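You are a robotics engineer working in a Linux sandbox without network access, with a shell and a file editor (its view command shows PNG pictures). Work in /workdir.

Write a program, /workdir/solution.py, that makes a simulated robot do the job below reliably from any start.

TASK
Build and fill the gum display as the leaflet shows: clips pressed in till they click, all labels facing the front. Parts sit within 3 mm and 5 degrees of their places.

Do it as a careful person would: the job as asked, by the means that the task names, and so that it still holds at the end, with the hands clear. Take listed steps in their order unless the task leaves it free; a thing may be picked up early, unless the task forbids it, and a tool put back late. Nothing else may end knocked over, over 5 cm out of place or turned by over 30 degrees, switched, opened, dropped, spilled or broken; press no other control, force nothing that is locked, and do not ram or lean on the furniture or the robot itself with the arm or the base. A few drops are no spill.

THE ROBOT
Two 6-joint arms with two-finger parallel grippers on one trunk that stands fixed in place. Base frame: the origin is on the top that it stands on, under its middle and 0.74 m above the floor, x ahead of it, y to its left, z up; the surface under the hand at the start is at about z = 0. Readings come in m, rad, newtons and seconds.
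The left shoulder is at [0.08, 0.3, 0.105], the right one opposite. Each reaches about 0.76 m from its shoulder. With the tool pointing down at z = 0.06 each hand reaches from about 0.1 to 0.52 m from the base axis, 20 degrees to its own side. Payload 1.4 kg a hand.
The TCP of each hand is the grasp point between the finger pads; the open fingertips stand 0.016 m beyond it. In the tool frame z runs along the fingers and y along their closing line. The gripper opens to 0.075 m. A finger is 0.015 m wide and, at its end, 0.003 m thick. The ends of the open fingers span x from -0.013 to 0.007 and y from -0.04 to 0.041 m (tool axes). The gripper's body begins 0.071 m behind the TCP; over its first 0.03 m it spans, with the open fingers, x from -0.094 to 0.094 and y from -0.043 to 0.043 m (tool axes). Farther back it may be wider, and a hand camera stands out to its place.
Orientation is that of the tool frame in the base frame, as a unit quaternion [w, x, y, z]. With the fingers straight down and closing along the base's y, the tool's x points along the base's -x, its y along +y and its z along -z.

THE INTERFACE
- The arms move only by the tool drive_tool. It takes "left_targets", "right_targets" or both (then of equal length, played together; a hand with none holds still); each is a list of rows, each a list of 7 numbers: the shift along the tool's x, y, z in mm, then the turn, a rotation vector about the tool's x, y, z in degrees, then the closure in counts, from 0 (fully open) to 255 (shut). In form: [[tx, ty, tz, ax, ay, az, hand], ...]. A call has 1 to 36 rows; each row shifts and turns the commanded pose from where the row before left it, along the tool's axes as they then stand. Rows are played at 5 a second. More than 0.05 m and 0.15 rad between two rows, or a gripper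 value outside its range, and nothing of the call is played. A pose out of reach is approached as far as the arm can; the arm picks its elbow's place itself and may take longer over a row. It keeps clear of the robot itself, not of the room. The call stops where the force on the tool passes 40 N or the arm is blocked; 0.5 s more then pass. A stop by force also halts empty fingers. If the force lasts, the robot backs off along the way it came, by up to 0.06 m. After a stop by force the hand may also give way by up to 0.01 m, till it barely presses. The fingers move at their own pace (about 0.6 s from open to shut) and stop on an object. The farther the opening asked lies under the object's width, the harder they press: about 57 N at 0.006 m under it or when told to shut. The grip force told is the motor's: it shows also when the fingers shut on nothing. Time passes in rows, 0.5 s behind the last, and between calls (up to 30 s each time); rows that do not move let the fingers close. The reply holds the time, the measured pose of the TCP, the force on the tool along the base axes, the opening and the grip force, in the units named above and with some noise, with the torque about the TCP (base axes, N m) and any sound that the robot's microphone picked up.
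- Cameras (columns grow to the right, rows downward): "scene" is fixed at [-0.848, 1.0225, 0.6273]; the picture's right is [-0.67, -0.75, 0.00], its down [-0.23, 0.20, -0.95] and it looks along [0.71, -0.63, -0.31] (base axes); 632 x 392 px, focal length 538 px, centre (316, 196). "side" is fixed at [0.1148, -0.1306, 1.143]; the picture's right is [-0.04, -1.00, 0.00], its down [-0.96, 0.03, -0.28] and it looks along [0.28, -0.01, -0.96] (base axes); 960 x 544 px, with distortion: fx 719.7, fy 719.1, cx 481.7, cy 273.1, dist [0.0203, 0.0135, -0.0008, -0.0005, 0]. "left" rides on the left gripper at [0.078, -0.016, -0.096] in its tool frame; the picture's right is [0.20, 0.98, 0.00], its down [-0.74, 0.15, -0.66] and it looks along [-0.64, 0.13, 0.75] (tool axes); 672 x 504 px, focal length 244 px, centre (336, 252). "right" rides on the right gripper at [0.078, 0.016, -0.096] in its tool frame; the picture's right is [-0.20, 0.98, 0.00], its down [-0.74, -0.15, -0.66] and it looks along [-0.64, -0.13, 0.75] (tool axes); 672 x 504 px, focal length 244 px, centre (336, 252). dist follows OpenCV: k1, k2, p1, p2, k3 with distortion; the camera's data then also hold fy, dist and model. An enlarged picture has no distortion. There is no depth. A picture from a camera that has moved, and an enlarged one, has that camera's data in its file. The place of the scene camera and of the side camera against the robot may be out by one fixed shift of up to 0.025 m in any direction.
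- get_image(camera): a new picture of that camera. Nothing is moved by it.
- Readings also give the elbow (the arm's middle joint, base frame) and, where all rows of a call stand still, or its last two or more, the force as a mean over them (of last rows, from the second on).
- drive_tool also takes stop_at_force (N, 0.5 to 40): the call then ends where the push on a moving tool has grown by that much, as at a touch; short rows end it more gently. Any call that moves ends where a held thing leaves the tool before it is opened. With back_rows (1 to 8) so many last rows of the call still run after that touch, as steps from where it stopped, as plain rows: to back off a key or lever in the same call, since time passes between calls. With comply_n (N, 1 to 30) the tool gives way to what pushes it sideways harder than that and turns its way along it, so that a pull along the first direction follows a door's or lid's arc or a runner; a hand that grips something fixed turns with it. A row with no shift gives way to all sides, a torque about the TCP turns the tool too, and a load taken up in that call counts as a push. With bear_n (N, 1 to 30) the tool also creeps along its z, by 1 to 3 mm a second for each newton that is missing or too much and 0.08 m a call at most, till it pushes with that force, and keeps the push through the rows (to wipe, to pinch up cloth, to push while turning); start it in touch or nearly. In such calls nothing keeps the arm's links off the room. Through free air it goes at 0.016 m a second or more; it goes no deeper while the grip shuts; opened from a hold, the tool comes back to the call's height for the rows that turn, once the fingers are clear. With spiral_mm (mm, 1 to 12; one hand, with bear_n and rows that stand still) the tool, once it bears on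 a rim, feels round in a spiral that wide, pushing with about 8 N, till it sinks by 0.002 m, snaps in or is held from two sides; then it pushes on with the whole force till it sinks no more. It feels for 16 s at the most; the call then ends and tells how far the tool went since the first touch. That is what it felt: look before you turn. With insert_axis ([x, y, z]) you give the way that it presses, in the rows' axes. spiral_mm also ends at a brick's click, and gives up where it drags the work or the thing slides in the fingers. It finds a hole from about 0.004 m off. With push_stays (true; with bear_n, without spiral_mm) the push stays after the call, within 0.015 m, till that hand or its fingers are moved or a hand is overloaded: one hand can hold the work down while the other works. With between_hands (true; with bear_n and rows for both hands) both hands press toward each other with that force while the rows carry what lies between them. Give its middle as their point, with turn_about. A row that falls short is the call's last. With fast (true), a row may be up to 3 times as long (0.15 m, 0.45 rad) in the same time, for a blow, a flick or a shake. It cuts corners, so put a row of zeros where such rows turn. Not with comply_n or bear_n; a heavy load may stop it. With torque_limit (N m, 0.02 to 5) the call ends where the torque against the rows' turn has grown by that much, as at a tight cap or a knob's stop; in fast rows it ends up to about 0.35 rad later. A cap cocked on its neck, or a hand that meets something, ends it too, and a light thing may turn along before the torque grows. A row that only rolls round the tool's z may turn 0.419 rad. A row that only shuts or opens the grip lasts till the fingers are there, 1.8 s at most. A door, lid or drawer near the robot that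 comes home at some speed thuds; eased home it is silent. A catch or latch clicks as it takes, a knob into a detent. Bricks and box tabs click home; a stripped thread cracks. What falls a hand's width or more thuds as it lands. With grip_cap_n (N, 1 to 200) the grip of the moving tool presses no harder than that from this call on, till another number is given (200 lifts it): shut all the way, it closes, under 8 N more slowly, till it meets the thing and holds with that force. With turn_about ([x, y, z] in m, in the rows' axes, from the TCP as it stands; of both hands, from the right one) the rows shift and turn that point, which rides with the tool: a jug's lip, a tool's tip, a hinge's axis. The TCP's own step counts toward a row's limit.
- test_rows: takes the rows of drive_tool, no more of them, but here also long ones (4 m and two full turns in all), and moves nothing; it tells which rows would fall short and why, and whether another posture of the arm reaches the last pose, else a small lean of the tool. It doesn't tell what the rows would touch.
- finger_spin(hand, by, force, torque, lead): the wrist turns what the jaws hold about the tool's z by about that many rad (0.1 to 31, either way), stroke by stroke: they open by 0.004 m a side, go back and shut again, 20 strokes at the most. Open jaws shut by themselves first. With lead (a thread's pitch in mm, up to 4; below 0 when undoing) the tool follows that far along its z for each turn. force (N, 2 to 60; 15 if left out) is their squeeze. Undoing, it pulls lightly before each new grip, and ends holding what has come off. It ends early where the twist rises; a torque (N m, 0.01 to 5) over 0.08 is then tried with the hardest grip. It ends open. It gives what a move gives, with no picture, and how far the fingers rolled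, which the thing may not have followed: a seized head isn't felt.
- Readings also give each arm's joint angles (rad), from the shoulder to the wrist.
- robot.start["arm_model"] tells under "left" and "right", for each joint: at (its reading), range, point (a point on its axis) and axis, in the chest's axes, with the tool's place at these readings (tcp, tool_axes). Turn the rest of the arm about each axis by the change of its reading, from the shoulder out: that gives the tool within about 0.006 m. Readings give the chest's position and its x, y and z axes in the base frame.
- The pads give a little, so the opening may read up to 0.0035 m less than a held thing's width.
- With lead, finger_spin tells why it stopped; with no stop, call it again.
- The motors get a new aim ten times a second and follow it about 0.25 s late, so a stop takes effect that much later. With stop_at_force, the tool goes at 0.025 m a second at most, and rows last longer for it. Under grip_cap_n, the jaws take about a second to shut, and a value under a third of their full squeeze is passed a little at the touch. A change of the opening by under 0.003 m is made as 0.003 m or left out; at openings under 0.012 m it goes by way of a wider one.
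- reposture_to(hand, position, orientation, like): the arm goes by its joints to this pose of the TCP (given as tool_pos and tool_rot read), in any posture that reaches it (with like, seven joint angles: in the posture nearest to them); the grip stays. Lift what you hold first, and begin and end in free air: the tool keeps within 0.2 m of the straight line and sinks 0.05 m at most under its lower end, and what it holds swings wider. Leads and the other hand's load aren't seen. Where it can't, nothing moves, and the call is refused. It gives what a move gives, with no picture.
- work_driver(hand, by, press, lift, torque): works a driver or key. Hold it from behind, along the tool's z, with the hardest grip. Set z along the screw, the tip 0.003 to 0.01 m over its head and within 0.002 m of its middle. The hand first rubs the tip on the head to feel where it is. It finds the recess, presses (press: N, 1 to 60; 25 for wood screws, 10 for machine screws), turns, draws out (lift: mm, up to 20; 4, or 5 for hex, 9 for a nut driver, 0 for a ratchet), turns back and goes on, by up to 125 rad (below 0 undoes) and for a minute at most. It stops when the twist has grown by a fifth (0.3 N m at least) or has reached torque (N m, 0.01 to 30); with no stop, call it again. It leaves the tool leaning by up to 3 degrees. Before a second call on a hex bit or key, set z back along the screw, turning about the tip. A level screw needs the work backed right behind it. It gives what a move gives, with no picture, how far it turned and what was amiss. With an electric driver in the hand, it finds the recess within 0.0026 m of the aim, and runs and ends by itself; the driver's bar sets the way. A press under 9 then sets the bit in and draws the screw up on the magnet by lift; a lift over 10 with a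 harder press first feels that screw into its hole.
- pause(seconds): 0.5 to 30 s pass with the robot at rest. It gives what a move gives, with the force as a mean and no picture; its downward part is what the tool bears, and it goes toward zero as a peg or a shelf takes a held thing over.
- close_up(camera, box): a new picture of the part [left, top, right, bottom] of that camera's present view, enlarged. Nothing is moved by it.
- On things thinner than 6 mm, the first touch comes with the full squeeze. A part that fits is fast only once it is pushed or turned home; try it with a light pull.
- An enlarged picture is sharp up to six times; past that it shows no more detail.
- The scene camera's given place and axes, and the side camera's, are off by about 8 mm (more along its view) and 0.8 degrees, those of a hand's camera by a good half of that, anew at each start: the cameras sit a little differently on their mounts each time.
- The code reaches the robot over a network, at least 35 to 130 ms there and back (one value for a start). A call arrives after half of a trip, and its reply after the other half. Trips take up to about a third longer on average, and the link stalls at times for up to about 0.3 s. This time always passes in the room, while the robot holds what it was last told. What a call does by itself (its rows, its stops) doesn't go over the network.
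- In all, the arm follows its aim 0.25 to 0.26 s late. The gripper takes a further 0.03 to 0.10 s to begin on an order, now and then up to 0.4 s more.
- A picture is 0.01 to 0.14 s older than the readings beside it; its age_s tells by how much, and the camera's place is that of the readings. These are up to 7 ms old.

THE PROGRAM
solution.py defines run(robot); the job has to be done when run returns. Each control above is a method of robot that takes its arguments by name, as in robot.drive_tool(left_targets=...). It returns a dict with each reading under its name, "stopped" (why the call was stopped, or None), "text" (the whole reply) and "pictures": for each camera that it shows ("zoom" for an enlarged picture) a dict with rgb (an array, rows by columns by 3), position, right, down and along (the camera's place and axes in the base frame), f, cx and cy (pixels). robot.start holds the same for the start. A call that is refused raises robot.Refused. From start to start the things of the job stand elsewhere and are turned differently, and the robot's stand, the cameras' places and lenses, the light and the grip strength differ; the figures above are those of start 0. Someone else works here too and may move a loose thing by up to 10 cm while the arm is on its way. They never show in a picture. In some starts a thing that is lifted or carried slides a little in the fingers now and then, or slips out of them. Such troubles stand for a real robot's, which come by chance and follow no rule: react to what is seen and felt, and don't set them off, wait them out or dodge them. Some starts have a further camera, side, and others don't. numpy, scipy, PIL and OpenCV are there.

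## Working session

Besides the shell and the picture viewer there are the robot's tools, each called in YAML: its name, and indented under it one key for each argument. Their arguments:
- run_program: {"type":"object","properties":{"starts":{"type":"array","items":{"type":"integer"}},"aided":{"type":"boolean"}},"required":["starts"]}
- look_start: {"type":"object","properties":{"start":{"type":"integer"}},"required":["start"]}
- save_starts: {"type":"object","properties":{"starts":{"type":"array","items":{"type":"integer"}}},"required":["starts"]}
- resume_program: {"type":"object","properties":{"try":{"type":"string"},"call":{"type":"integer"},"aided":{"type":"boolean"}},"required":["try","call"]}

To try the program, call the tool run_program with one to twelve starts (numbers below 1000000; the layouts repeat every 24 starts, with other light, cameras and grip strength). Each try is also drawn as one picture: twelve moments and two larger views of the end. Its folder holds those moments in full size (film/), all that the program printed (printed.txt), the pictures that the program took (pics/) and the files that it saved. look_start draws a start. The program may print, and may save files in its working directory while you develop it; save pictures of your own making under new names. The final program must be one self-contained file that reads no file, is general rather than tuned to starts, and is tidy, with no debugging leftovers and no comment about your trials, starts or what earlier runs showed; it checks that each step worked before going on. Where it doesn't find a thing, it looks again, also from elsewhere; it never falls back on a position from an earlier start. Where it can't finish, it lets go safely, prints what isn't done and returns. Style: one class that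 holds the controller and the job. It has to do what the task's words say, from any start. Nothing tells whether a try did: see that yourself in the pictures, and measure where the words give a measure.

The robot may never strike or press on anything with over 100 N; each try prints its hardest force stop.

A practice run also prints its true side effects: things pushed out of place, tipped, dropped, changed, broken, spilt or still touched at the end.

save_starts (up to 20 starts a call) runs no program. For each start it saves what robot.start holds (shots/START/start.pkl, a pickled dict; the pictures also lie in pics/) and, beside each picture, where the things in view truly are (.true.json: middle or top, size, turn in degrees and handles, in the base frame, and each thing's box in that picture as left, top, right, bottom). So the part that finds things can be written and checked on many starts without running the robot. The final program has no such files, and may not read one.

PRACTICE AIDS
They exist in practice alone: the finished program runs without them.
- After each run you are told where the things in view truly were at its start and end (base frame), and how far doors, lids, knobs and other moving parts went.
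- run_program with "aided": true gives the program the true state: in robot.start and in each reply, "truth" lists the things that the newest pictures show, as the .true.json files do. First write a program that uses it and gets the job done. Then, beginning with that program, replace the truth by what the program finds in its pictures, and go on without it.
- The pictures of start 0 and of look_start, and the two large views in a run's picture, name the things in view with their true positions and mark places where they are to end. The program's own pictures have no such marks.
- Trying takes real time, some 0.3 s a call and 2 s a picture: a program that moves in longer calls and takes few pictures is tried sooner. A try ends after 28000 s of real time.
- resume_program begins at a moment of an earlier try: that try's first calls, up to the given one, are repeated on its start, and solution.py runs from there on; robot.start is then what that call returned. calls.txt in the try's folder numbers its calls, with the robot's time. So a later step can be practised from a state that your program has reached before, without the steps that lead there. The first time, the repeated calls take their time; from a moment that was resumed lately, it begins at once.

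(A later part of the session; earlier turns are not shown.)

```bash
cd /workdir && sed -n 1,520p src/i_job.py
```

```text
# ---------------------------------------------------------------- the controller and the job

PICTURE = np.array([672, 504])
SURVEY = ((1.7, 0.6, -1.9, -0.35), (1.2, 0.5, -1.9, 0.7), (0.7, 0.6, -1.9), (0, 0.6, -1.9), (-0.8, 0.5, -1.9),
          (-0.9, -0.6, 1.9), (-0.1, -0.6, 1.9, 0.3), (0.5, -0.6, 1.9))
WORKSPACE = np.array([0.38, 0, 0]), (0.42, 0.9)
SHAKE = np.outer([1, -0.85, 0.7, -0.55, 0.4, -0.25, 0], [0.45, 0.75, -0.65, 0.7, 0.7, 0.6]) * DEG
GOOD_FIT = 0.55
IN_HOLDER = shift(0.004 * Z)
EMPTY = 0.6 * MM
DOUBT = 1.2 * MM
NEARLY = 4


def high_posture(hand, yaw, lean, roll, stretch=0.0):
    """A posture well above everything on the table; the right arm mirrors the left."""
    return np.array([yaw * SIDE[hand], stretch - 0.2, 1.5 - 1.2 * stretch, 1.45, lean * SIDE[hand], roll * SIDE[hand]])


class DisplayBuilder:
    """Finds the parts with the hand cameras and sets them into the display's base.

    Poses are true ones, in the base frame; an arm's q and aim are joint angles as its motors read them.
    A step that does not work out raises RuntimeError.
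    """

    def __init__(self, robot):
        self.robot = robot
        self.rng = np.random.default_rng(0)
        self.kinds = make_kinds()
        self.places = make_places(self.kinds)
        self.things = []
        self.base = None
        self.clicked = False
        self.trouble = None
        self.arms = {hand: Record(hand=hand, errors=np.zeros(ERROR_COUNT), root=arm_root(hand), mount=nominal_mount(hand),
                                  table=None, load=None, grip=None, asked_opening=FULL_OPENING, trim=np.zeros(6))
                     for hand in SIDE}
        self.read(robot.start)
        for arm in self.arms.values():
            arm.aim = arm.q

    # ------------------------------------------------------------ moving

    def read(self, reply):
        self.clicked |= "snap" in str(reply.get("heard"))
        for hand, arm in self.arms.items():
            arm.joints, arm.opening = reply[hand + "_joint angles"], reply[hand + "_opening"]
            q = (np.delete(arm.joints, 2) - [0, 0, 0, 0, np.pi / 2, 0]) * np.where([1, 0, 0, 0, 1, 1], -SIDE[hand], 1)
            rounding = reply[hand + "_tool_pos"] - forward(arm_root(hand), q)[:3, 3]
            arm.q = q + np.linalg.pinv(jacobian(arm_root(hand), q)[:3]) @ rounding
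            if arm.load:
                arm.load.pose = self.tool(arm) @ inv(arm.grip.pose)

    def tool(self, arm):
        return forward(arm.root, true_joints(arm.errors, arm.q))

    def drive(self, arm, postures):
        """Plays a row for each posture."""
        for chunk in np.array_split(postures.clip(JOINT_LOW, JOINT_HIGH), (len(postures) + 35) // 36):
            T = forward(arm_root(arm.hand), np.r_[[arm.aim], chunk])
            steps = inv(T[:-1]) @ T[1:]
            closure = 255 * np.clip(1 - arm.asked_opening / FULL_OPENING, 0, 1)
            rows = np.c_[steps[:, :3, 3] / MM, rotvec(steps[:, :3, :3]) / DEG, np.full(len(steps), closure)]
            reply = self.robot.drive_tool(**{arm.hand + "_targets": rows.tolist()})
            self.read(reply)
            arm.aim = chunk[-1]
            if reply["stopped"]:
                arm.aim, arm.trim = arm.q, np.zeros(6)
                self.attempt(self.anchor, arm)
                raise RuntimeError(f"the {arm.hand} arm was stopped: {reply['stopped']}")

    def anchor(self, arm):
        """Sets an arm's commanded pose outright; rows only move it on, so that it drifts."""
        T = forward(arm_root(arm.hand), arm.aim)
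        quaternion = np.roll(Rotation.from_matrix(T[:3, :3]).as_quat(), 1)
        self.read(self.robot.reposture_to(hand=arm.hand, position=T[:3, 3].tolist(),
                                          orientation=quaternion.tolist(), like=arm.joints))

    def set_opening(self, arm, opening):
        arm.asked_opening = opening
        self.drive(arm, arm.aim[None])

    def space(self, arm, opening, ignored=(), load=(), other=None):
        offset = arm.errors[:6] * ERROR_SPREAD[:6]
        things = [thing for thing in self.things if not any(thing is item for item in ignored)]
        return Record(root=arm.root, tool=tool_balls(opening, load), obstacles=FIXTURES + obstacles_of(things),
                      other=other, floor=0.0, low=JOINT_LOW + offset + 0.02, high=JOINT_HIGH + offset - 0.02)

    def present_space(self, arm):
        other = self.arms[OTHER[arm.hand]]
        load = apply(inv(arm.grip.pose), arm.load.kind.points) if arm.load else ()
        return self.space(arm, max(arm.opening, arm.asked_opening), [arm.load], load,
                          arm_balls(other.root, true_joints(other.errors, other.q), tool_balls(other.opening)))

    def posture(self, arm, T):
        """The readings at which the tool has these poses."""
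        q = read_joints(arm.errors, inverse(arm.root, T))
        if (slack(q) < -0.01).any():
            raise RuntimeError(f"the {arm.hand} arm cannot reach")
        return q.clip(JOINT_LOW, JOINT_HIGH)

    def travel(self, arm, q):
        """Goes to a posture by a way that keeps clear of everything known."""
        path = find_path(self.present_space(arm), *true_joints(arm.errors, np.array([arm.q, q])), self.rng)
        if not path:
            raise RuntimeError(f"no free way for the {arm.hand} arm")
        arm.trim = np.zeros(6)
        self.drive(arm, paced([arm.aim, *read_joints(arm.errors, np.array(path[1:]))]))

    def slide(self, arm, T, gain=0.0, shake=0.0, step=0.015):
        """Goes straight to a pose.

        The gain is the share of the arm's present lag that is made up for; a fading shake overcomes friction.
        """
        arm.trim = arm.trim + gain * (arm.aim - arm.trim - arm.q)
        start = self.tool(arm)
        way = gap(T, start)
        poses = nudge(start, np.linspace(0 * way, way, int(norm(way[:3]) / 0.012) + 2)[1:])
        rows = paced([arm.aim, *self.posture(arm, poses) + arm.trim], step)
        self.drive(arm, np.r_[rows, rows[-1] + shake * SHAKE] if shake else rows)

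    def settle(self, arm, T, points, tolerance, gains, shake=0.0):
        """Goes to a pose until the given points of the tool are within a tolerance (x, y, z) of their places."""
        for gain in gains:
            self.slide(arm, T, gain, shake)
            if norm((apply(self.tool(arm), points) - apply(T, points)) / tolerance).max() < 1:
                break

    def press(self, arm, T, force):
        """Bears down on the held part with the tool at pose T, rocking it a little."""
        q = self.posture(arm, T)
        aim = q + arm.trim + force * lean_per_newton(arm.root, q, inv(arm.grip.pose)[:3, 3])
        self.drive(arm, np.r_[paced([arm.aim, aim], 0.008), aim + SHAKE * (force / 22 + 0.7)])

    def park(self, arm):
        q = high_posture(arm.hand, 1.0, 0, 0)
        if stride(arm.aim, q) > 0.01:
            self.travel(arm, q)
            self.attempt(self.anchor, arm)

    def make_way(self, arm):
        self.park(self.arms[OTHER[arm.hand]])

    # ------------------------------------------------------------ seeing

    def look(self, arm, around=None):
        """A picture from the hand's camera, enlarged round the given points if there are any."""
        if around is None:
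            picture = self.robot.get_image(camera=arm.hand)["pictures"][arm.hand]
        else:
            pixels = project(arm.lens, apply(inv(self.tool(arm) @ arm.mount), around)).clip(0, PICTURE)
            size = PICTURE * np.clip(((np.ptp(pixels, axis=0) + 50) / PICTURE).max(), 0.2, 1)
            corner = ((pixels.min(0) + pixels.max(0) - size) / 2).clip(0, PICTURE - size)
            picture = self.robot.close_up(camera=arm.hand, box=np.r_[corner, corner + size].tolist())["pictures"]["zoom"]
        axes = Rotation.from_matrix(np.c_[picture["right"], picture["down"], picture["along"]]).as_matrix()
        other = self.arms[OTHER[arm.hand]]
        view = Record(rgb=np.uint8(picture["rgb"]), focal=picture["f"], hand=arm.hand, opening=arm.opening,
                      centre=np.array([picture["cx"], picture["cy"]]) - 0.5, maps={},
                      q=inverse(arm_root(arm.hand), pose(axes, picture["position"]) @ inv(nominal_mount(arm.hand))),
                      other=(other, other.q, other.opening))
        if around is None:
            arm.lens = Record(focal=view.focal, centre=view.centre)
        return self.placed_view(view)

    def placed_view(self, view):
        """Gives a view its camera's pose and the robot's solids, by what is now known of the arms' errors."""
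        arm = self.arms[view.hand]
        view.tool = forward(arm.root, true_joints(arm.errors, view.q))
        view.pose = view.tool @ arm.mount
        view.robot = [apply(*solid) for solid in ROBOT_SOLIDS]
        view.robot += arm_solids(arm, view.q, view.opening) + arm_solids(*view.other)
        if arm.table is not None:
            view.table = exposed(arm.table, view.rgb)
        return view

    def cover(self, views, but=None):
        """Hides the robot (1) and the known things (2) from the search for silhouettes."""
        solids = [apply(t.pose, solid) for t in self.things if t is not but for solid in t.kind.shape.solids]
        for view in views:
            view.covered = paint(view, view.robot) + 2 * paint(view, solids)

    def hiders(self, thing, solids):
        """Half spaces of these solids of the robot and of all things but one."""
        hulls = [half_spaces(solid / MM) for solid in solids]
        return hulls + [hull @ inv(t.pose) for t in self.things if t is not thing for hull in t.kind.shape.hulls]

    def blockers(self, view, thing):
        """Half spaces of the solids that may hide part of a thing in a view."""
        points = apply(thing.pose, thing.kind.points)
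        return [hull - [0, 0, 0, 1.5 * MM] for hull in self.hiders(thing, view.robot)
                if behind(hull, view.pose[:3, 3], points, 0.02).any()]

    def fit(self, view, thing, prior, guesses=None):
        """The best fit of a thing's edges to a view, begun at its known pose or at each of the guesses."""
        kind, fits, blockers = thing.kind, [], self.blockers(view, thing)
        view = with_edges(view, "dark" if kind.name == "base" else kind.colour)
        for guess in [thing.pose] * 2 if guesses is None else guesses:
            found = search(kind.shape, guess, prior, view, blockers, self.rng)
            if kind.name.endswith("pot") and guesses is not None:
                guess, found = [guess, found] @ label_turn(found, view, kind.colour, blockers)
            fits.append(refine(kind.shape, found, guess, 4 * prior, view, blockers))
        return max(fits, key=lambda fit: fit.quality)

    def measure(self, arm, thing, prior):
        """Where a hand's camera finds a thing, weighed against where it was expected; None if it does not show."""
        view, range_ = self.look(arm, corners_of(thing)), 3 * prior + spread(0.7, 0.4)
        fit = self.fit(view, thing, range_)
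        if fit.quality < GOOD_FIT + 0.15:
            wider = self.fit(view, thing, 9 * range_, [thing.pose] * 5)
            fit = wider if wider.quality > fit.quality + 0.04 else fit
        return weighed(fit, prior, thing.kind.shape.centre) if fit.quality > GOOD_FIT else None

    def measure_load(self, arm):
        """Checks how the held part sits in the fingers."""
        found = self.measure(arm, arm.load, spread([1.5, 0.5, 1.5], [1.5, 2, 1], self.tool(arm)[:3, :3]))
        if not found or arm.opening < EMPTY:
            raise RuntimeError(f"the {arm.load.kind.name} has slipped")
        if found.moved:
            arm.load.pose, arm.grip.pose = found.pose, inv(found.pose) @ self.tool(arm)
        return found

    def against_base(self, arm, thing, found):
        """Takes an arm's own error out of a part's measured pose, by how the base looks to the same camera."""
        base = self.measure(arm, self.base, spread(2, 0.5)) or Record(pose=self.base.pose, covariance=spread(8, 1.5))
        covariance = found.covariance + carried(base.covariance, centre_of(thing) - centre_of(self.base))
        self.move_base(base.pose, 0.4)
        return Record(pose=inv(base.pose) @ found.pose, covariance=turned(covariance, self.base.pose[:3, :3].T))

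    def move_base(self, seen, share):
        """Moves the base, and what is on it, along the table by a share of the way to where it was seen."""
        change = nudge(np.eye(4), share * gap(seen, self.base.pose) * [1, 1, 0, 0, 0, 1], self.base.pose[:3, 3])
        for thing in [self.base] + [place.thing for place in self.places if place.thing]:
            thing.pose = change @ thing.pose

    def go_and_see(self, arm, thing, before, points=None):
        """Brings the camera to a clear view of a thing, or of some points at it, that is unlike those before."""
        points = apply(thing.pose, thing.kind.points[::4]) if points is None else points
        radius, space = thing.kind.shape.radius, self.present_space(arm)
        space.floor, space.other[:, 3] = 0.075, space.other[:, 3] + 0.025
        other = self.arms[OTHER[arm.hand]]
        near, far = 0.19 + 0.6 * radius, 0.27 + 0.8 * radius + 0.14 * bool(other.load)
        q, steepness = viewpoints(arm, points.mean(0), (near, far), self.rng)
        free = room(space, q[:500]) > ROOM
        if not free.any():
            raise RuntimeError(f"the {arm.hand} camera cannot get a view of the {thing.kind.name}")
        q, steepness = q[:500][free], steepness[:500][free]
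        eyes = (forward(arm.root, q) @ arm.mount)[:, :3, 3]
        hulls = self.hiders(thing, [apply(*ROBOT_SOLIDS[0]), *arm_solids(other, other.q, other.opening)])
        hidden = np.mean([np.any([behind(hull, point, eyes) for hull in hulls], 0) for point in points + 2 * MM * Z], 0)
        costs = 6 * hidden + 3 * abs(steepness - 0.82) + 3 * norm(eyes - points.mean(0)) + stride(q, arm.q)
        traits = np.c_[0.8 * q, 5 * eyes]
        if before:
            costs -= cdist(traits, before).min(1)
        before.append(traits[costs.argmin()])
        self.travel(arm, read_joints(arm.errors, q[costs.argmin()]).clip(JOINT_LOW, JOINT_HIGH))

    def survey(self, wander=0.0):
        """Pictures of the whole table from both hands."""
        views = []
        for arm in self.arms.values():
            self.make_way(arm)
            arm.asked_opening = FULL_OPENING
            for yaw, *rest in SURVEY:
                self.travel(arm, high_posture(arm.hand, yaw + self.rng.uniform(-wander, wander), *rest))
                views.append(self.look(arm))
        return views

    def learn_cameras(self, views):
        """Finds each camera's colour cast from the table, and its seat from the fingers that it sees."""
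        shape, prior = fingers_shape(FULL_OPENING), spread(4, 0.35)
        for arm in self.arms.values():
            own = [view for view in views if view.hand == arm.hand]
            arm.table, fits = table_colour(own), []
            for view in own:
                view = with_edges(self.placed_view(view), "dark")
                view.pose = nominal_mount(arm.hand)
                found = search(shape, np.eye(4), prior, view, [], self.rng)
                fits.append(refine(shape, found, np.eye(4), prior, view, []))
            fits = sorted(fits, key=lambda fit: -fit.quality)[:3]
            arm.fingers = Record(pose=nudge(np.eye(4), gap(stacked(fits, "pose"), np.eye(4)).mean(0)),
                                 root=np.linalg.cholesky(fits[0].covariance + spread(0.3, 0.1)))
            arm.mount = true_mount(arm, arm.errors)

    def find_base(self, views):
        """Finds the base, and the errors of both arms from how it looks to them in many postures."""
        kind, found = self.kinds["base"], []
        self.cover([self.placed_view(view) for view in views])
        for view in views:
            for spot in spots(kind, [view], *WORKSPACE)[:2]:
                scores, poses = match(kind, [view], spot)
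                if scores.max() > 0.35:
                    guess = Record(kind=kind, pose=poses[scores.argmax()])
                    quarters = guess.pose @ turn(2, np.arange(4) * np.pi / 2)
                    found.append((self.fit(view, guess, spread([6, 6, 10], [1.5, 1.5, 3]), quarters), view))
        best = max((fit for fit, _ in found), key=lambda fit: fit.quality, default=None)
        if not best or best.quality < GOOD_FIT:
            raise RuntimeError("the base is not in sight")
        level = turn(2, np.arctan2(best.pose[1, 0], best.pose[0, 0]), best.pose[:3, 3] * [1, 1, 0])
        found = [(fit, view) for fit, view in found if fit.quality > GOOD_FIT and norm(gap(fit.pose, level)) < 0.3]
        sightings = [sighting(view, fit, kind.shape.centre) for fit, view in found
                     if all(fit.quality > other.quality - 0.12 for other, its in found if its.hand == view.hand)]
        self.base = Record(kind=kind, pose=calibrate(self.arms, sightings, level))
        self.find_fixtures(views)
        for arm in self.arms.values():
            self.make_way(arm)
            before = []
            for _ in range(5):
                self.go_and_see(arm, self.base, before)
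                view = self.look(arm, corners_of(self.base))
                J = jacobian(arm.root, view.q, apply(inv(view.tool), centre_of(self.base)))
                fit = self.fit(view, self.base, J @ J.T * DEG ** 2 + spread(3, 0.3), [self.base.pose] * 3)
                if fit.quality > GOOD_FIT + 0.12:
                    sightings.append(sighting(view, fit, kind.shape.centre))
                    self.base.pose = calibrate(self.arms, sightings, self.base.pose)

    def discover(self, names, views, least):
        """Adds things of the named kinds where their silhouettes fit best, the clearest first."""
        def rated(name, spot):
            scores, poses = match(self.kinds[name], views, spot)
            return Record(name=name, spot=spot, score=scores.max(), pose=poses[scores.argmax()])

        self.cover(views)
        candidates = [rated(name, spot) for name in sorted(set(names))
                      for spot in spots(self.kinds[name], views, *WORKSPACE)[:4 * names.count(name) + 4]]
        while candidates and max(c.score for c in candidates) > least:
            best = max(candidates, key=lambda c: c.score)
            self.things.append(Record(kind=self.kinds[best.name], pose=best.pose))
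            names.remove(best.name)
            self.cover(views)
            reach = 2.5 * self.kinds[best.name].shape.radius
            candidates = [rated(c.name, c.spot) if norm(c.spot - best.spot) < reach else c
                          for c in candidates if c.name in names]

    def polish(self, thing, views, prior):
        """Corrects a thing's place on the table by its edges in the views that show most of it; tells how they fit."""
        def shown(view):
            return len(outline(thing.kind.shape, thing.pose, view, self.blockers(view, thing)).points)

        fits = [self.fit(view, thing, prior) for view in sorted(views, key=shown)[-3:]]
        centre = thing.kind.shape.centre
        step = np.median(gap(stacked(fits, "pose"), thing.pose, centre), 0)
        thing.pose = nudge(thing.pose, step * [1, 1, 0, 0, 0, 1], centre)
        return stacked(fits, "quality").mean()

    def find_fixtures(self, views):
        """Finds the tall things round the base: the leaflet, the cartons, and the sign in its holder."""
        self.things = [self.base]
        self.cover([self.placed_view(view) for view in views])
        beyond = centre_of(self.base) + [(x, y, 0.1) for x in (0.25, 0.4) for y in (-0.15, 0, 0.15)]
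        scores, poses = max((match(self.kinds["leaflet"], views, spot) for spot in beyond), key=lambda m: m[0].max())
        self.things.append(Record(kind=self.kinds["leaflet"], pose=poses[scores.argmax()]))
        self.polish(self.things[-1], views, spread([12, 12, 3], [0.5, 0.5, 3]))
        self.discover(["carton"] * 2, views, 0.25)
        self.find_sign(views)

    def find_sign(self, views):
        """Finds the brown holder over which the sign's edges fit best, and which way the sign faces."""
        kind = self.kinds["holder"]
        self.cover(views)
        matches = [match(kind, views, spot) for spot in spots(kind, views, *WORKSPACE)[:6]]
        signs = [Record(kind=self.kinds["sign"], pose=poses[scores.argmax()] @ IN_HOLDER) for scores, poses in matches]
        qualities = [self.polish(sign, views, spread([8, 8, 2], [0.5, 0.5, 4])) for sign in signs]
        if max(qualities, default=0) > GOOD_FIT:
            sign = signs[np.argmax(qualities)]
            if sum(print_ahead(sign, view) for view in views) < 0:
                sign.pose = sign.pose @ turn(2, np.pi)
            self.things = [thing for thing in self.things if thing.kind is not kind]
            self.things += [Record(kind=kind, pose=sign.pose @ inv(IN_HOLDER)), sign]

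    def take_stock(self, views):
        """Finds the parts that are still missing."""
        wanted = [place.kind.name for place in self.places if not place.thing]
        for thing in self.loose():
            wanted.remove(thing.kind.name)
        self.discover(wanted, views, 0.25)

    def loose(self):
        return [thing for thing in self.things
                if thing.kind.grips and not any(place.thing is thing for place in self.places)]

    def over_base(self, thing):
        return (abs(apply(inv(self.base.pose), centre_of(thing))) < self.base.kind.shape.corners.max(0))[:2].all()

    def on_table(self, thing):
        return centre_of(thing)[2] < 0.07 and not self.over_base(thing)

    def nearer_arm(self, thing):
        return self.arms["left" if centre_of(thing)[1] > 0 else "right"]

    def misfit(self, thing, place):
        """How far a part is from a place, as a share of what the task allows."""
        off = gap(thing.pose, self.base.pose @ place.pose @ place.kind.twins)
        return np.maximum(norm(off[:, :3]) / (3 * MM), norm(off[:, 3:]) / (5 * DEG)).min()

    def follow(self, thing, view):
        """Moves a loose part to where a view shows it, at its place or near it."""
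        self.cover([view], thing)
        centre, best = centre_of(thing), 0.2
        for spot in [centre] + spots(thing.kind, [view], centre * [1, 1, 0], (0.15, 0.15))[:4]:
            scores, poses = match(thing.kind, [view], spot)
            scores -= norm((spot - centre)[:2]) + 0.04 * norm(gap(poses, thing.pose)[:, 3:]).clip(max=1.5)
            if scores.max() > best:
                best, found = scores.max(), poses[scores.argmax()]
            if best > 0.5:
                break
        if best > 0.2:
            thing.pose = found

    def inspect(self, arm, thing):
        """Takes a close look at a loose part and its neighbours; from elsewhere again if it does not show."""
        before, prior = [], spread([4, 4, 2], [1, 1, 4])
        self.make_way(arm)
        for _ in range(3):
            self.go_and_see(arm, thing, before)
            view = self.look(arm)
            for each in sorted(self.loose(), key=lambda each: each is thing):
                if norm(centre_of(each) - centre_of(thing)) < 0.2 and self.on_table(each):
                    self.follow(each, view)
            view, guesses = self.look(arm, corners_of(thing)), [thing.pose] * 4
            if self.on_table(thing):
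                self.cover([view], thing)
                guesses = likeliest(*match(thing.kind, [view], centre_of(thing)), 5)
            fit = self.fit(view, thing, prior, guesses)
            if fit.quality > GOOD_FIT and thing.kind.name.endswith(("sign", "ticket")):
                self.cover([view], thing)
                ahead = print_ahead(Record(kind=thing.kind, pose=fit.pose), view)
                if ahead < -0.1:
                    fit = self.fit(view, thing, prior, [fit.pose @ turn(2, np.pi)] * 3)
                elif ahead < 0.1 and self.on_table(thing):
                    continue
            if fit.quality > GOOD_FIT:
                thing.pose = weighed(fit, spread([20, 20, 1.2], [1, 1, 20]), thing.kind.shape.centre).pose
                return
        self.things = [each for each in self.things if each is not thing]
        raise RuntimeError(f"the {thing.kind.name} is not where it was")

    def check(self, arm, place):
        """Looks whether a part sits in its place; if it does not, it counts as loose again."""
        thing = place.thing
        expected = Record(pose=inv(self.base.pose) @ thing.pose, covariance=spread([1.5, 1.5, 0.7], [1, 1, 2.5]))
        found = self.measure(arm, thing, spread(2.5, [1, 1, 2.5]))
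        if found:
            found = blend(expected, self.against_base(arm, thing, found), thing.kind.shape.centre)
            thing.pose = self.base.pose @ found.pose
        if not found or self.misfit(thing, place) > 0.7:
            place.thing = None

    def check_base(self):
        """Looks whether the base has been moved, and follows it."""
        arm, before = self.nearer_arm(self.base), []
        self.make_way(arm)
        for _ in range(3):
            self.go_and_see(arm, self.base, before)
            view = self.look(arm)
            for steps in (np.zeros((3, 6)), self.rng.normal(0, [0.05, 0.05, 0, 0, 0, 0.2], (60, 6))):
                fit = self.fit(view, self.base, spread([12, 12, 2], [0.5, 0.5, 4]), nudge(self.base.pose, steps))
                if fit.quality > GOOD_FIT + 0.15:
                    return self.move_base(fit.pose, 1)
        raise RuntimeError("the base is not in sight")

    # ------------------------------------------------------------ planning

    def grip_costs(self, arm, grips, thing, T, place=None):
        """What it costs to take or leave a part at pose T with each grip; infinite where that cannot be done."""
        holds = stacked(grips, "pose")
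        tools, backs = T @ holds, T @ holds @ stacked(grips, "back")
        lift = shift(self.base.pose[:3, :3] @ ENTRY) if place else LIFT
        costs = reach_costs(arm, tools, backs, lift @ tools)
        for width in np.unique(stacked(grips, "width")[np.isfinite(costs)]):
            chosen = np.isfinite(costs) & (stacked(grips, "width") == width)
            q = np.linspace(*inverse(arm.root, np.array([tools[chosen], backs[chosen]])), 3).reshape(-1, 6)
            opening = width + (RELEASE_PLAY if place else GRIP_PLAY)
            whole, others = self.space(arm, opening, [thing]), self.space(arm, opening, [thing, self.base])
            whole.floor, others.floor = apply(T, thing.kind.shape.corners)[:, 2].min(), -0.015
            free = np.where(room(whole, q) > 0.001, room(others, q), 0)
            costs[chosen] += crowding(free.reshape(3, -1).min(0))
        if place:
            costs += 25 * max(norm((T - arm.root)[:2, 3]) - 0.42, 0)
        if place and place.clips:
            chosen = np.isfinite(costs)
            q = inverse(arm.root, tools[chosen])
            lean = PRESS_FORCES[-1] * lean_per_newton(arm.root, q, inv(holds[chosen])[:, :3, 3])
            costs[chosen] += 3 * norm(lean[:, 3:]) + 20 * (0.03 - slack(read_joints(arm.errors, q) + lean)).clip(0)
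        return np.where(stacked(grips, "seats") | (not place), costs, np.inf)

    def free_stations(self, thing):
        """The costs of the grips at the stations on the table, where there is room for the part."""
        stations = thing.kind.stations
        obstacles = FIXTURES + obstacles_of(each for each in self.things if each is not thing)
        free = clearance(apply(stations.table, thing.kind.points[::4]), 0, obstacles, enough=0.06)
        return stations.table_costs + np.float32(2 * crowding(free - 0.02))[:, None]

    def meeting(self, thing, costs, *hands):
        """The best station in the air at which two (arm, grip) can both hold a part, or None."""
        air = thing.kind.stations.air
        costs = costs + 8 * (0.2 - norm(air[:, :2, 3] - self.base.pose[:2, 3])).clip(0)
        for T in air[np.argsort(costs)[:min(40, np.isfinite(costs).sum())]]:
            ways = [inverse(arm.root, T @ grip.pose @ shift(np.outer([0, 0.6, 1.3], grip.back[:3, 3])))
                    for arm, grip in hands]
            fine = all(slack(read_joints(arm.errors, q)).min() > 0.03 for (arm, _), q in zip(hands, ways))
            for (arm, grip), q, (other, its_grip), its_q in zip(hands, ways, hands[::-1], ways[::-1]):
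                space = self.space(arm, grip.width + GRIP_PLAY, [thing], apply(inv(grip.pose), thing.kind.points))
                fine = fine and room(space, q).min() > ROOM
                space.tool, space.obstacles = tool_balls(grip.width + GRIP_PLAY), []
                space.other = arm_balls(other.root, its_q[0], tool_balls(its_grip.width))
                fine = fine and room(space, q).min() > 0.003
                space.tool = HAND_BALLS
                fine = fine and room(space, q).min() > 0.012
            if fine:
                return T
        return None

    def plan(self, thing, place):
        """The first step of the cheapest way to bring a part to its place, or None if there is no way.

        A step names the arm and its grip, and where the part goes: into its place, to the taker or onto the table.
        """
        kind, arms = thing.kind, list(self.arms.values())
        hands = [(arm, grip) for arm in arms for grip in kind.grips]
```

```bash
cd /workdir && sed -n 520,760p src/i_job.py; cat src/z_dev.py src/x1.py src/r_all.py
```

```text
        hands = [(arm, grip) for arm in arms for grip in kind.grips]
        holder = next((arm for arm in arms if arm.load is thing), None)
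        if holder:
            held = next(k for k, (arm, grip) in enumerate(hands) if arm is holder and grip is holder.grip.pattern)
            hands[held] = holder, holder.grip
            start = np.where(np.arange(len(hands)) == held, 0, np.inf)
        else:
            start = np.concatenate([self.grip_costs(arm, kind.grips, thing, thing.pose) for arm in arms])
        goals = place.pose @ kind.twins
        finish = np.array([np.concatenate([
            self.grip_costs(arm, [grip for each, grip in hands if each is arm], thing, self.base.pose @ goal, place)
            for arm in arms]) for goal in goals])
        holding = np.array([grip.cost for _, grip in hands])
        table, pairs = self.free_stations(thing), kind.stations.pair_costs.copy()
        for _ in range(150):
            chain, cost = cheapest_chain(start, finish.min(0), holding, table, pairs)
            if not np.isfinite(cost):
                break
            steps = []
            for (this, station), (then, _) in zip(chain, chain[1:]):
                if station is None:
                    T = self.meeting(thing, kind.stations.air_costs[:, [this, then]].sum(1), hands[this], hands[then])
                    steps.append(Record(action="pass", pose=T, taker=hands[then]) if T is not None else None)
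                    if T is None:
                        pairs[this, then] = np.inf
                else:
                    T = kind.stations.table[station]
                    possible = np.isfinite([self.grip_costs(arm, kind.grips, thing, T) for arm in arms]).ravel()
                    table[station, ~possible] = np.inf
                    steps.append(Record(action="rest", pose=T) if possible[[this, then]].all() else None)
            steps.append(Record(action="seat", pose=goals[finish[:, chain[-1][0]].argmin()]))
            if all(steps):
                steps[0].arm, steps[0].grip = hands[chain[0][0]]
                steps[0].cost = cost
                return steps[0]
        return None

    # ------------------------------------------------------------ handling the parts

    def grasp(self, arm, thing, grip, standoff=0.0):
        """Comes up to a part, looks at it once more and closes the fingers on it."""
        arm.asked_opening = grip.width + GRIP_PLAY
        self.travel(arm, self.posture(arm, thing.pose @ grip.pose @ grip.back @ shift(-standoff * Z)))
        found = self.measure(arm, thing, spread([1.8, 1.8, 1.2], [0.7, 0.7, 1]))
        if not found:
            raise RuntimeError(f"the {thing.kind.name} is not where it should be")
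        T = found.pose @ grip.pose
        self.slide(arm, T @ grip.back @ shift(0.013 * Z))
        self.settle(arm, T, np.array([FINGER_TIP * Z]), 1.2 * MM, (1, 0.6, 0.6, 0.6))
        miss = gap(inv(T) @ self.tool(arm), np.eye(4)) * [1, 0, 1, 0, 1, 0]
        self.set_opening(arm, 0)
        arm.grip = Record(**{**vars(grip), "pose": grip.pose @ nudge(np.eye(4), miss), "pattern": grip})
        if not max(grip.width - 4 * MM, EMPTY) < arm.opening < grip.width + 2.5 * MM:
            grip.cost += 0.5
            self.let_go(arm)
            raise RuntimeError(f"the fingers did not get the {thing.kind.name}")
        arm.load = thing

    def let_go(self, arm):
        """Takes the push off the held part, opens and backs away from it."""
        arm.load, arm.trim = None, np.zeros(6)
        self.drive(arm, paced([arm.aim, arm.q], 0.02))
        self.set_opening(arm, max(arm.opening, arm.grip.width) + RELEASE_PLAY)
        self.slide(arm, self.tool(arm) @ arm.grip.back)

    def lift(self, arm):
        self.slide(arm, LIFT @ self.tool(arm), step=0.01)
        self.measure_load(arm)

    def hand_over(self, giver, T, taker, grip):
        thing = giver.load
        self.travel(giver, self.posture(giver, T @ giver.grip.pose))
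        self.measure_load(giver)
        found = self.attempt(self.go_and_see, taker, thing, []) and self.measure(taker, thing, spread(3, 1.5))
        if found:
            thing.pose, giver.grip.pose = found.pose, inv(found.pose) @ self.tool(giver)
        self.grasp(taker, thing, grip, 0.008)
        self.let_go(giver)
        self.park(giver)
        self.measure_load(taker)

    def set_down(self, arm, T):
        thing, tool = arm.load, T @ arm.grip.pose
        self.travel(arm, self.posture(arm, LIFT @ tool))
        self.slide(arm, shift(0.008 * Z) @ tool)
        self.slide(arm, shift(-0.001 * Z) @ tool, 1.0)
        self.let_go(arm)
        thing.pose = T

    def gauge(self, arm, helper, goal):
        """How the held part stands to its goal on the base, by its own hand's camera and by the helper's.

        It tells the tool's pose with the part home, how far the corners of the part's sole are off, and how surely.
        """
        thing, sole, centre = arm.load, arm.load.kind.sole, arm.load.kind.shape.centre
        found = self.against_base(arm, thing, self.measure_load(arm))
        second = helper and self.measure(helper, thing, spread(3, 1.5))
        if second:
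            found = blend(found, self.against_base(helper, thing, second), centre)
        doubts = [carried(found.covariance, goal[:3, :3] @ (corner - centre))[:2, :2].trace() for corner in sole]
        in_hand = inv(self.tool(arm)) @ self.base.pose @ found.pose
        return Record(home=self.base.pose @ goal @ inv(in_hand), sole=apply(in_hand, sole),
                      off=apply(found.pose, sole) - apply(goal, sole), doubt=max(doubts) ** 0.5)

    def lower(self, arm, place, state):
        """Brings the held part just over its place, and then down till it has entered or touches."""
        tolerance = np.array([0.7, 0.7, 2]) * MM
        self.settle(arm, shift((place.depth + 0.003) * Z) @ state.home, state.sole, tolerance, [0.6] * 5, 0.8)
        entered = shift(max(place.depth - 0.006, 0) * Z) @ state.home
        self.slide(arm, entered, step=0.004)
        if place.depth:
            self.press(arm, entered, 3)

    def press_home(self, arm, place, state):
        """Brings a part that has entered to the bottom, and a clip on till it clicks."""
        self.slide(arm, state.home, step=0.005)
        for force in PRESS_FORCES if place.clips else (4,):
            off = (apply(self.tool(arm), state.sole) - apply(state.home, state.sole)).mean(0)
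            if self.clicked or norm(off[:2]) > 0.008:
                break
            self.press(arm, shift(min(off[2], 0) * Z) @ state.home, force)

    def seat(self, arm, place, goal):
        """Sets the held part into its place; the other hand's camera helps where its own sees too little."""
        thing, other, helper, before = arm.load, self.arms[OTHER[arm.hand]], None, []
        if self.misfit(thing, place) > NEARLY:
            self.travel(arm, self.posture(arm, self.base.pose @ shift(ENTRY) @ goal @ arm.grip.pose))
        self.clicked, state = False, self.gauge(arm, helper, goal)
        for count in range(9):
            if count % 3 == 2 or not before and (count or state.doubt > DOUBT):
                mouth = apply(self.base.pose @ goal, thing.kind.sole) + place.depth * Z
                helper = other if self.attempt(self.go_and_see, other, thing, before, mouth) else None
            self.slide(arm, shift((place.depth + 0.009) * Z) @ state.home, shake=0.8)
            self.lower(arm, place, self.gauge(arm, helper, goal))
            state = self.gauge(arm, helper, goal)
            highest = max(place.depth - 1.5 * MM, 1.5 * MM)
            entered = state.off[:, 2].max() < highest and norm(state.off[:, :2]).max() < 1.2 * MM + state.doubt
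            if entered and place.depth:
                self.attempt(self.press_home, arm, place, state)
            if self.clicked or entered and not place.clips:
                self.let_go(arm)
                place.thing, thing.pose = thing, self.base.pose @ goal
                return None if place.clips else self.check(helper or arm, place)
        arm.grip.pattern.cost += 1
        raise RuntimeError(f"the {thing.kind.name} does not go into its place")

    # ------------------------------------------------------------ the job

    def advance(self, place):
        """Takes up a part for a place, and seats it or leaves it where it can be taken better."""
        things = [thing for thing in self.loose() if thing.kind is place.kind]
        if not things:
            self.take_stock(self.survey(0.35))
            raise RuntimeError(f"no {place.kind.name} was in sight")
        plans = [(self.plan(thing, place), thing) for thing in list(filter(self.over_base, things)) or things]
        step, thing = min(plans, key=lambda item: item[0].cost if item[0] else np.inf)
        self.inspect(step.arm if step else self.nearer_arm(thing), thing)
        for _ in range(6):
            step = self.plan(thing, place)
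            if not step:
                break
            if not step.arm.load:
                self.make_way(step.arm)
                self.grasp(step.arm, thing, step.grip)
                if step.action != "seat" or self.misfit(thing, place) > NEARLY:
                    self.lift(step.arm)
            elif step.action == "pass":
                self.hand_over(step.arm, step.pose, *step.taker)
            elif step.action == "rest":
                return self.set_down(step.arm, step.pose)
            else:
                return self.seat(step.arm, place, step.pose)
        raise RuntimeError(f"no way to bring the {place.kind.name} to its place")

    def recover(self):
        """Gets both hands empty and clear after a step has gone wrong."""
        for arm in sorted(self.arms.values(), key=lambda arm: bool(arm.load)):
            if arm.load and arm.opening < EMPTY:
                arm.load.pose, arm.load = shift(centre_of(arm.load) * [1, 1, 0]) @ arm.load.kind.rests[0], None
            if arm.load:
                self.put_away(arm)
            elif not arm.asked_opening:
                self.attempt(self.let_go, arm)
            self.park(arm)
        self.check_base()

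    def put_away(self, arm):
        """Sets the held part down on a free spot of the table."""
        self.attempt(self.lift, arm)
        thing, stations = arm.load, arm.load.kind.stations
        column = [each is arm and grip is arm.grip.pattern for each in self.arms.values() for grip in thing.kind.grips]
        costs = self.free_stations(thing)[:, column.index(True)] + 3 * norm(stations.table[:, :3, 3] - thing.pose[:3, 3])
        for T in stations.table[np.argsort(costs)[:60]]:
            if np.isfinite(self.grip_costs(arm, [arm.grip], thing, T)):
                return self.set_down(arm, T)
        self.let_go(arm)

    def prepare(self):
        for arm in self.arms.values():
            path = [arm.q, raised(self.space(arm, 0), arm.q, 0.07), np.r_[arm.q[0], -0.1, 1.5, 1.4, 0, arm.q[5]]]
            self.drive(arm, paced(path))
        for arm in self.arms.values():
            self.park(arm)
        views = self.survey()
        self.learn_cameras(views)
        self.find_base(views)
        self.find_fixtures(views)
        self.take_stock(views)
        for place in self.places:
            alike = [kind.stations for kind in self.kinds.values() if kind.stations and kind.shape is place.kind.shape]
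            place.kind.stations = alike[0] if alike else make_stations(place.kind, self.arms.values(), self.rng)

    def attempt(self, step, *arguments):
        """Takes a step and tells whether it worked."""
        try:
            step(*arguments)
        except (RuntimeError, self.robot.Refused) as trouble:
            self.trouble = trouble
            return False
        return True

    def build(self):
        self.prepare()
        for place in self.places:
            for _ in range(4):
                if not place.thing and not self.attempt(self.advance, place):
                    self.attempt(self.recover)
        for arm in self.arms.values():
            self.park(arm)


def run(robot):
    DisplayBuilder(robot).build()


# ======================= development hooks
import pickle,time,traceback,functools
np.set_printoptions(precision=2,suppress=True,linewidth=200)
U=np.r_[[1e3]*3,[180/np.pi]*3]
class Taped:
    def __init__(s,robot):
        s.robot=robot;s.start=robot.start;s.Refused=robot.Refused;s.n=0;s.t=0;s.wait=0;s.last=robot.start
        s.f=open('tape.pkl','wb') if getattr(robot,'offline',None) is not True else None;s.put('start',{},robot.start)
    def put(s,name,k,r):
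        if s.f: pickle.dump((name,k,{**r,'pictures':{c:{a:b for a,b in p.items() if a!='rgb'} for c,p in (r.get('pictures') or {}).items()}}),s.f);s.f.flush()
    def __getattr__(s,name):
        def call(**k):
            t=time.time();s.n+=1
            try: r=getattr(s.robot,name)(**k)
            except s.Refused as e: s.put(name,k,{'refused':str(e)});raise
            s.wait+=time.time()-t;s.put(name,k,r);s.t=r.get('time_s',s.t)
            if 'left_opening' in r: s.last=r
            return r
        return call
def xyz(T): return '(%d,%d,%d y%d t%d)'%(*(T[:3,3]*1e3),np.arctan2(T[1,0],T[0,0])/DEG,np.arccos(np.clip(T[2,2],-1,1))/DEG)
def gname(g): T=g.pose;return 'tip(%d,%d,%d) dir%s w%d'%(*(apply(T,FINGER_TIP*Z)*1e3),T[:3,2].round(1),g.width*1e3)
def F(v): return '['+' '.join('%.1f'%x for x in np.ravel(v))+']'
class Dev(DisplayBuilder):
    def __init__(s,robot):
        s.log=open('log.txt','w');s.fits=open('fits.pkl','wb');s.t0=time.time();super().__init__(Taped(robot))
    def p(s,*a): print('%d %.0fs'%(s.robot.n,s.robot.t),*a,file=s.log,flush=True)
    def drive(s,arm,Q):
        return super().drive(arm,Q)
    def read(s,r):
        super().read(r)
        if 1:
            if r.get('stopped') or r.get('heard'): s.p('  !!',r.get('stopped'),r.get('heard'))
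            extra=[l for l in r['text'].split('\n') if l and not l.startswith(('left_','right_','chest','time_s','heard','left joints allow','right joints allow'))]
            if extra!=getattr(s,'extra',None) and len(' '.join(extra))>30: s.p('  text',' '.join(extra)[:300])
            s.extra=extra
    def travel(s,arm,q):
        super().travel(arm,q);e=abs(arm.q-arm.aim).max()/DEG
        if e>2.5: s.p('  LAG',arm.hand,(arm.q-arm.aim)/DEG)
    def fit(s,view,thing,prior,guesses=None):
        f=super().fit(view,thing,prior,guesses);sh=thing.kind.shape
        s.p('   fit',view.hand[0],thing.kind.name,'q%.2f'%f.quality,F(gap(f.pose,thing.pose,sh.centre)*U),'sd',F(np.sqrt(np.diag(f.covariance))*U))
        pickle.dump((s.robot.n,thing.kind.name,thing.pose,f.pose,f.quality,[(t.kind.name,t.pose) for t in s.things if t is not thing]),s.fits);s.fits.flush()
        im=view.rgb.astype(np.uint8)[...,::-1].copy()
        for u in outline(sh,f.pose,view,s.blockers(view,thing)).pixels: cv2.circle(im,tuple((u*8).round().astype(int)),7,(0,0,255),-1,cv2.LINE_AA,3)
        cv2.imwrite('fit_%04d_%s.jpg'%(s.robot.n,thing.kind.name.split()[-1]),im)
        return f
    def take_stock(s,views):
        super().take_stock(views);s.p('stock',len(s.things),*['%s%s'%(t.kind.name,xyz(t.pose)) for t in s.things]);s.p('errors',*[a.errors[:6]*ERROR_SPREAD[:6]/DEG for a in s.arms.values()])
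        pickle.dump([(t.kind.name,t.pose) for t in s.things],open('stock%d.pkl'%sum(bool(p.thing) for p in s.places),'wb'))
    def plan(s,thing,place):
        t=time.time();r=super().plan(thing,place)
        s.p(' plan',thing.kind.name,xyz(thing.pose),r and '%s %s %s %s cost %.1f'%(r.arm.hand,gname(r.grip),r.action,xyz(r.pose),r.cost),'%.1fs'%(time.time()-t));return r
    def settle(s,arm,T,points,*a):
        n=s.robot.n;super().settle(arm,T,points,*a);s.p('  settle',s.robot.n-n,F(gap(s.tool(arm),T,points.mean(0))*U))
    def press(s,arm,T,force):
        r=super().press(arm,T,force);s.p('  press',force,s.clicked,F(gap(arm.grip.pose@inv(T)@s.tool(arm)@inv(arm.grip.pose),np.eye(4))*U),s.robot.last[arm.hand+'_contact_force']);return r
    def set_opening(s,arm,w):
        super().set_opening(arm,w)
        if not w: s.p('  shut',arm.hand,'%.1f'%(arm.opening*1e3),s.robot.last[arm.hand+'_grip_force'])
    def grasp(s,arm,thing,grip,*a): s.p(' grasp',arm.hand,gname(grip));super().grasp(arm,thing,grip,*a)
    def advance(s,place):
        s.p('PLACE',place.kind.name,xyz(place.pose),'cpu %.0f'%(time.time()-s.t0-s.robot.wait))
        super().advance(place)
        s.p('DONE' if place.thing else 'RESTED',place.kind.name)
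    def find_base(s,views):
        global calibrate
        c0=calibrate
        def calibrate(arms,sightings,base):
            B=c0(arms,sightings,base);pickle.dump(({h:Record(hand=h,errors=a.errors,root=a.root,fingers=a.fingers,mount=a.mount,table=a.table) for h,a in arms.items()},sightings,B),open('sight.pkl','wb'));return B
        try: super().find_base(views)
        finally: calibrate=c0
    def attempt(s,*a):
        r=super().attempt(*a)
        if not r: e=s.trouble;s.p('TROUBLE',e,*dict.fromkeys(f.name for f in traceback.extract_tb(e.__traceback__)[1:]))
        return r
    def gauge(s,arm,helper,goal):
        r=super().gauge(arm,helper,goal);s.p('  GAUGE','H' if helper else '-',F(r.off.mean(0)*1e3),'maxxy %.1f maxz %.1f doubt %.1f'%(norm(r.off[:,:2]).max()*1e3,r.off[:,2].max()*1e3,r.doubt*1e3));return r
    def against_base(s,arm,thing,found):
        r=super().against_base(arm,thing,found);s.p('   rel',arm.hand[0],F(np.r_[r.pose[:3,3],Rotation.from_matrix(r.pose[:3,:3]).as_euler('zyx')[::-1]]*U),'sd',F(np.sqrt(np.diag(r.covariance))*U),'MOVED' if found.moved else '');return r
    def check(s,arm,place):
        t=place.thing;super().check(arm,place);s.p('  CHECK',t.kind.name,'%.2f'%s.misfit(t,place),bool(place.thing))
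def run(robot):
    s=Dev(robot);s.prepare()
    for k in (7,11,14,17):
        place=s.places[k]
        for _ in range(3):
            if not place.thing and not s.attempt(s.advance, place):
                s.attempt(s.recover)
    for arm in s.arms.values(): s.attempt(s.park,arm)
    s.p('END')
def run(robot):
    s=Dev(robot);s.build();s.p('END')
```

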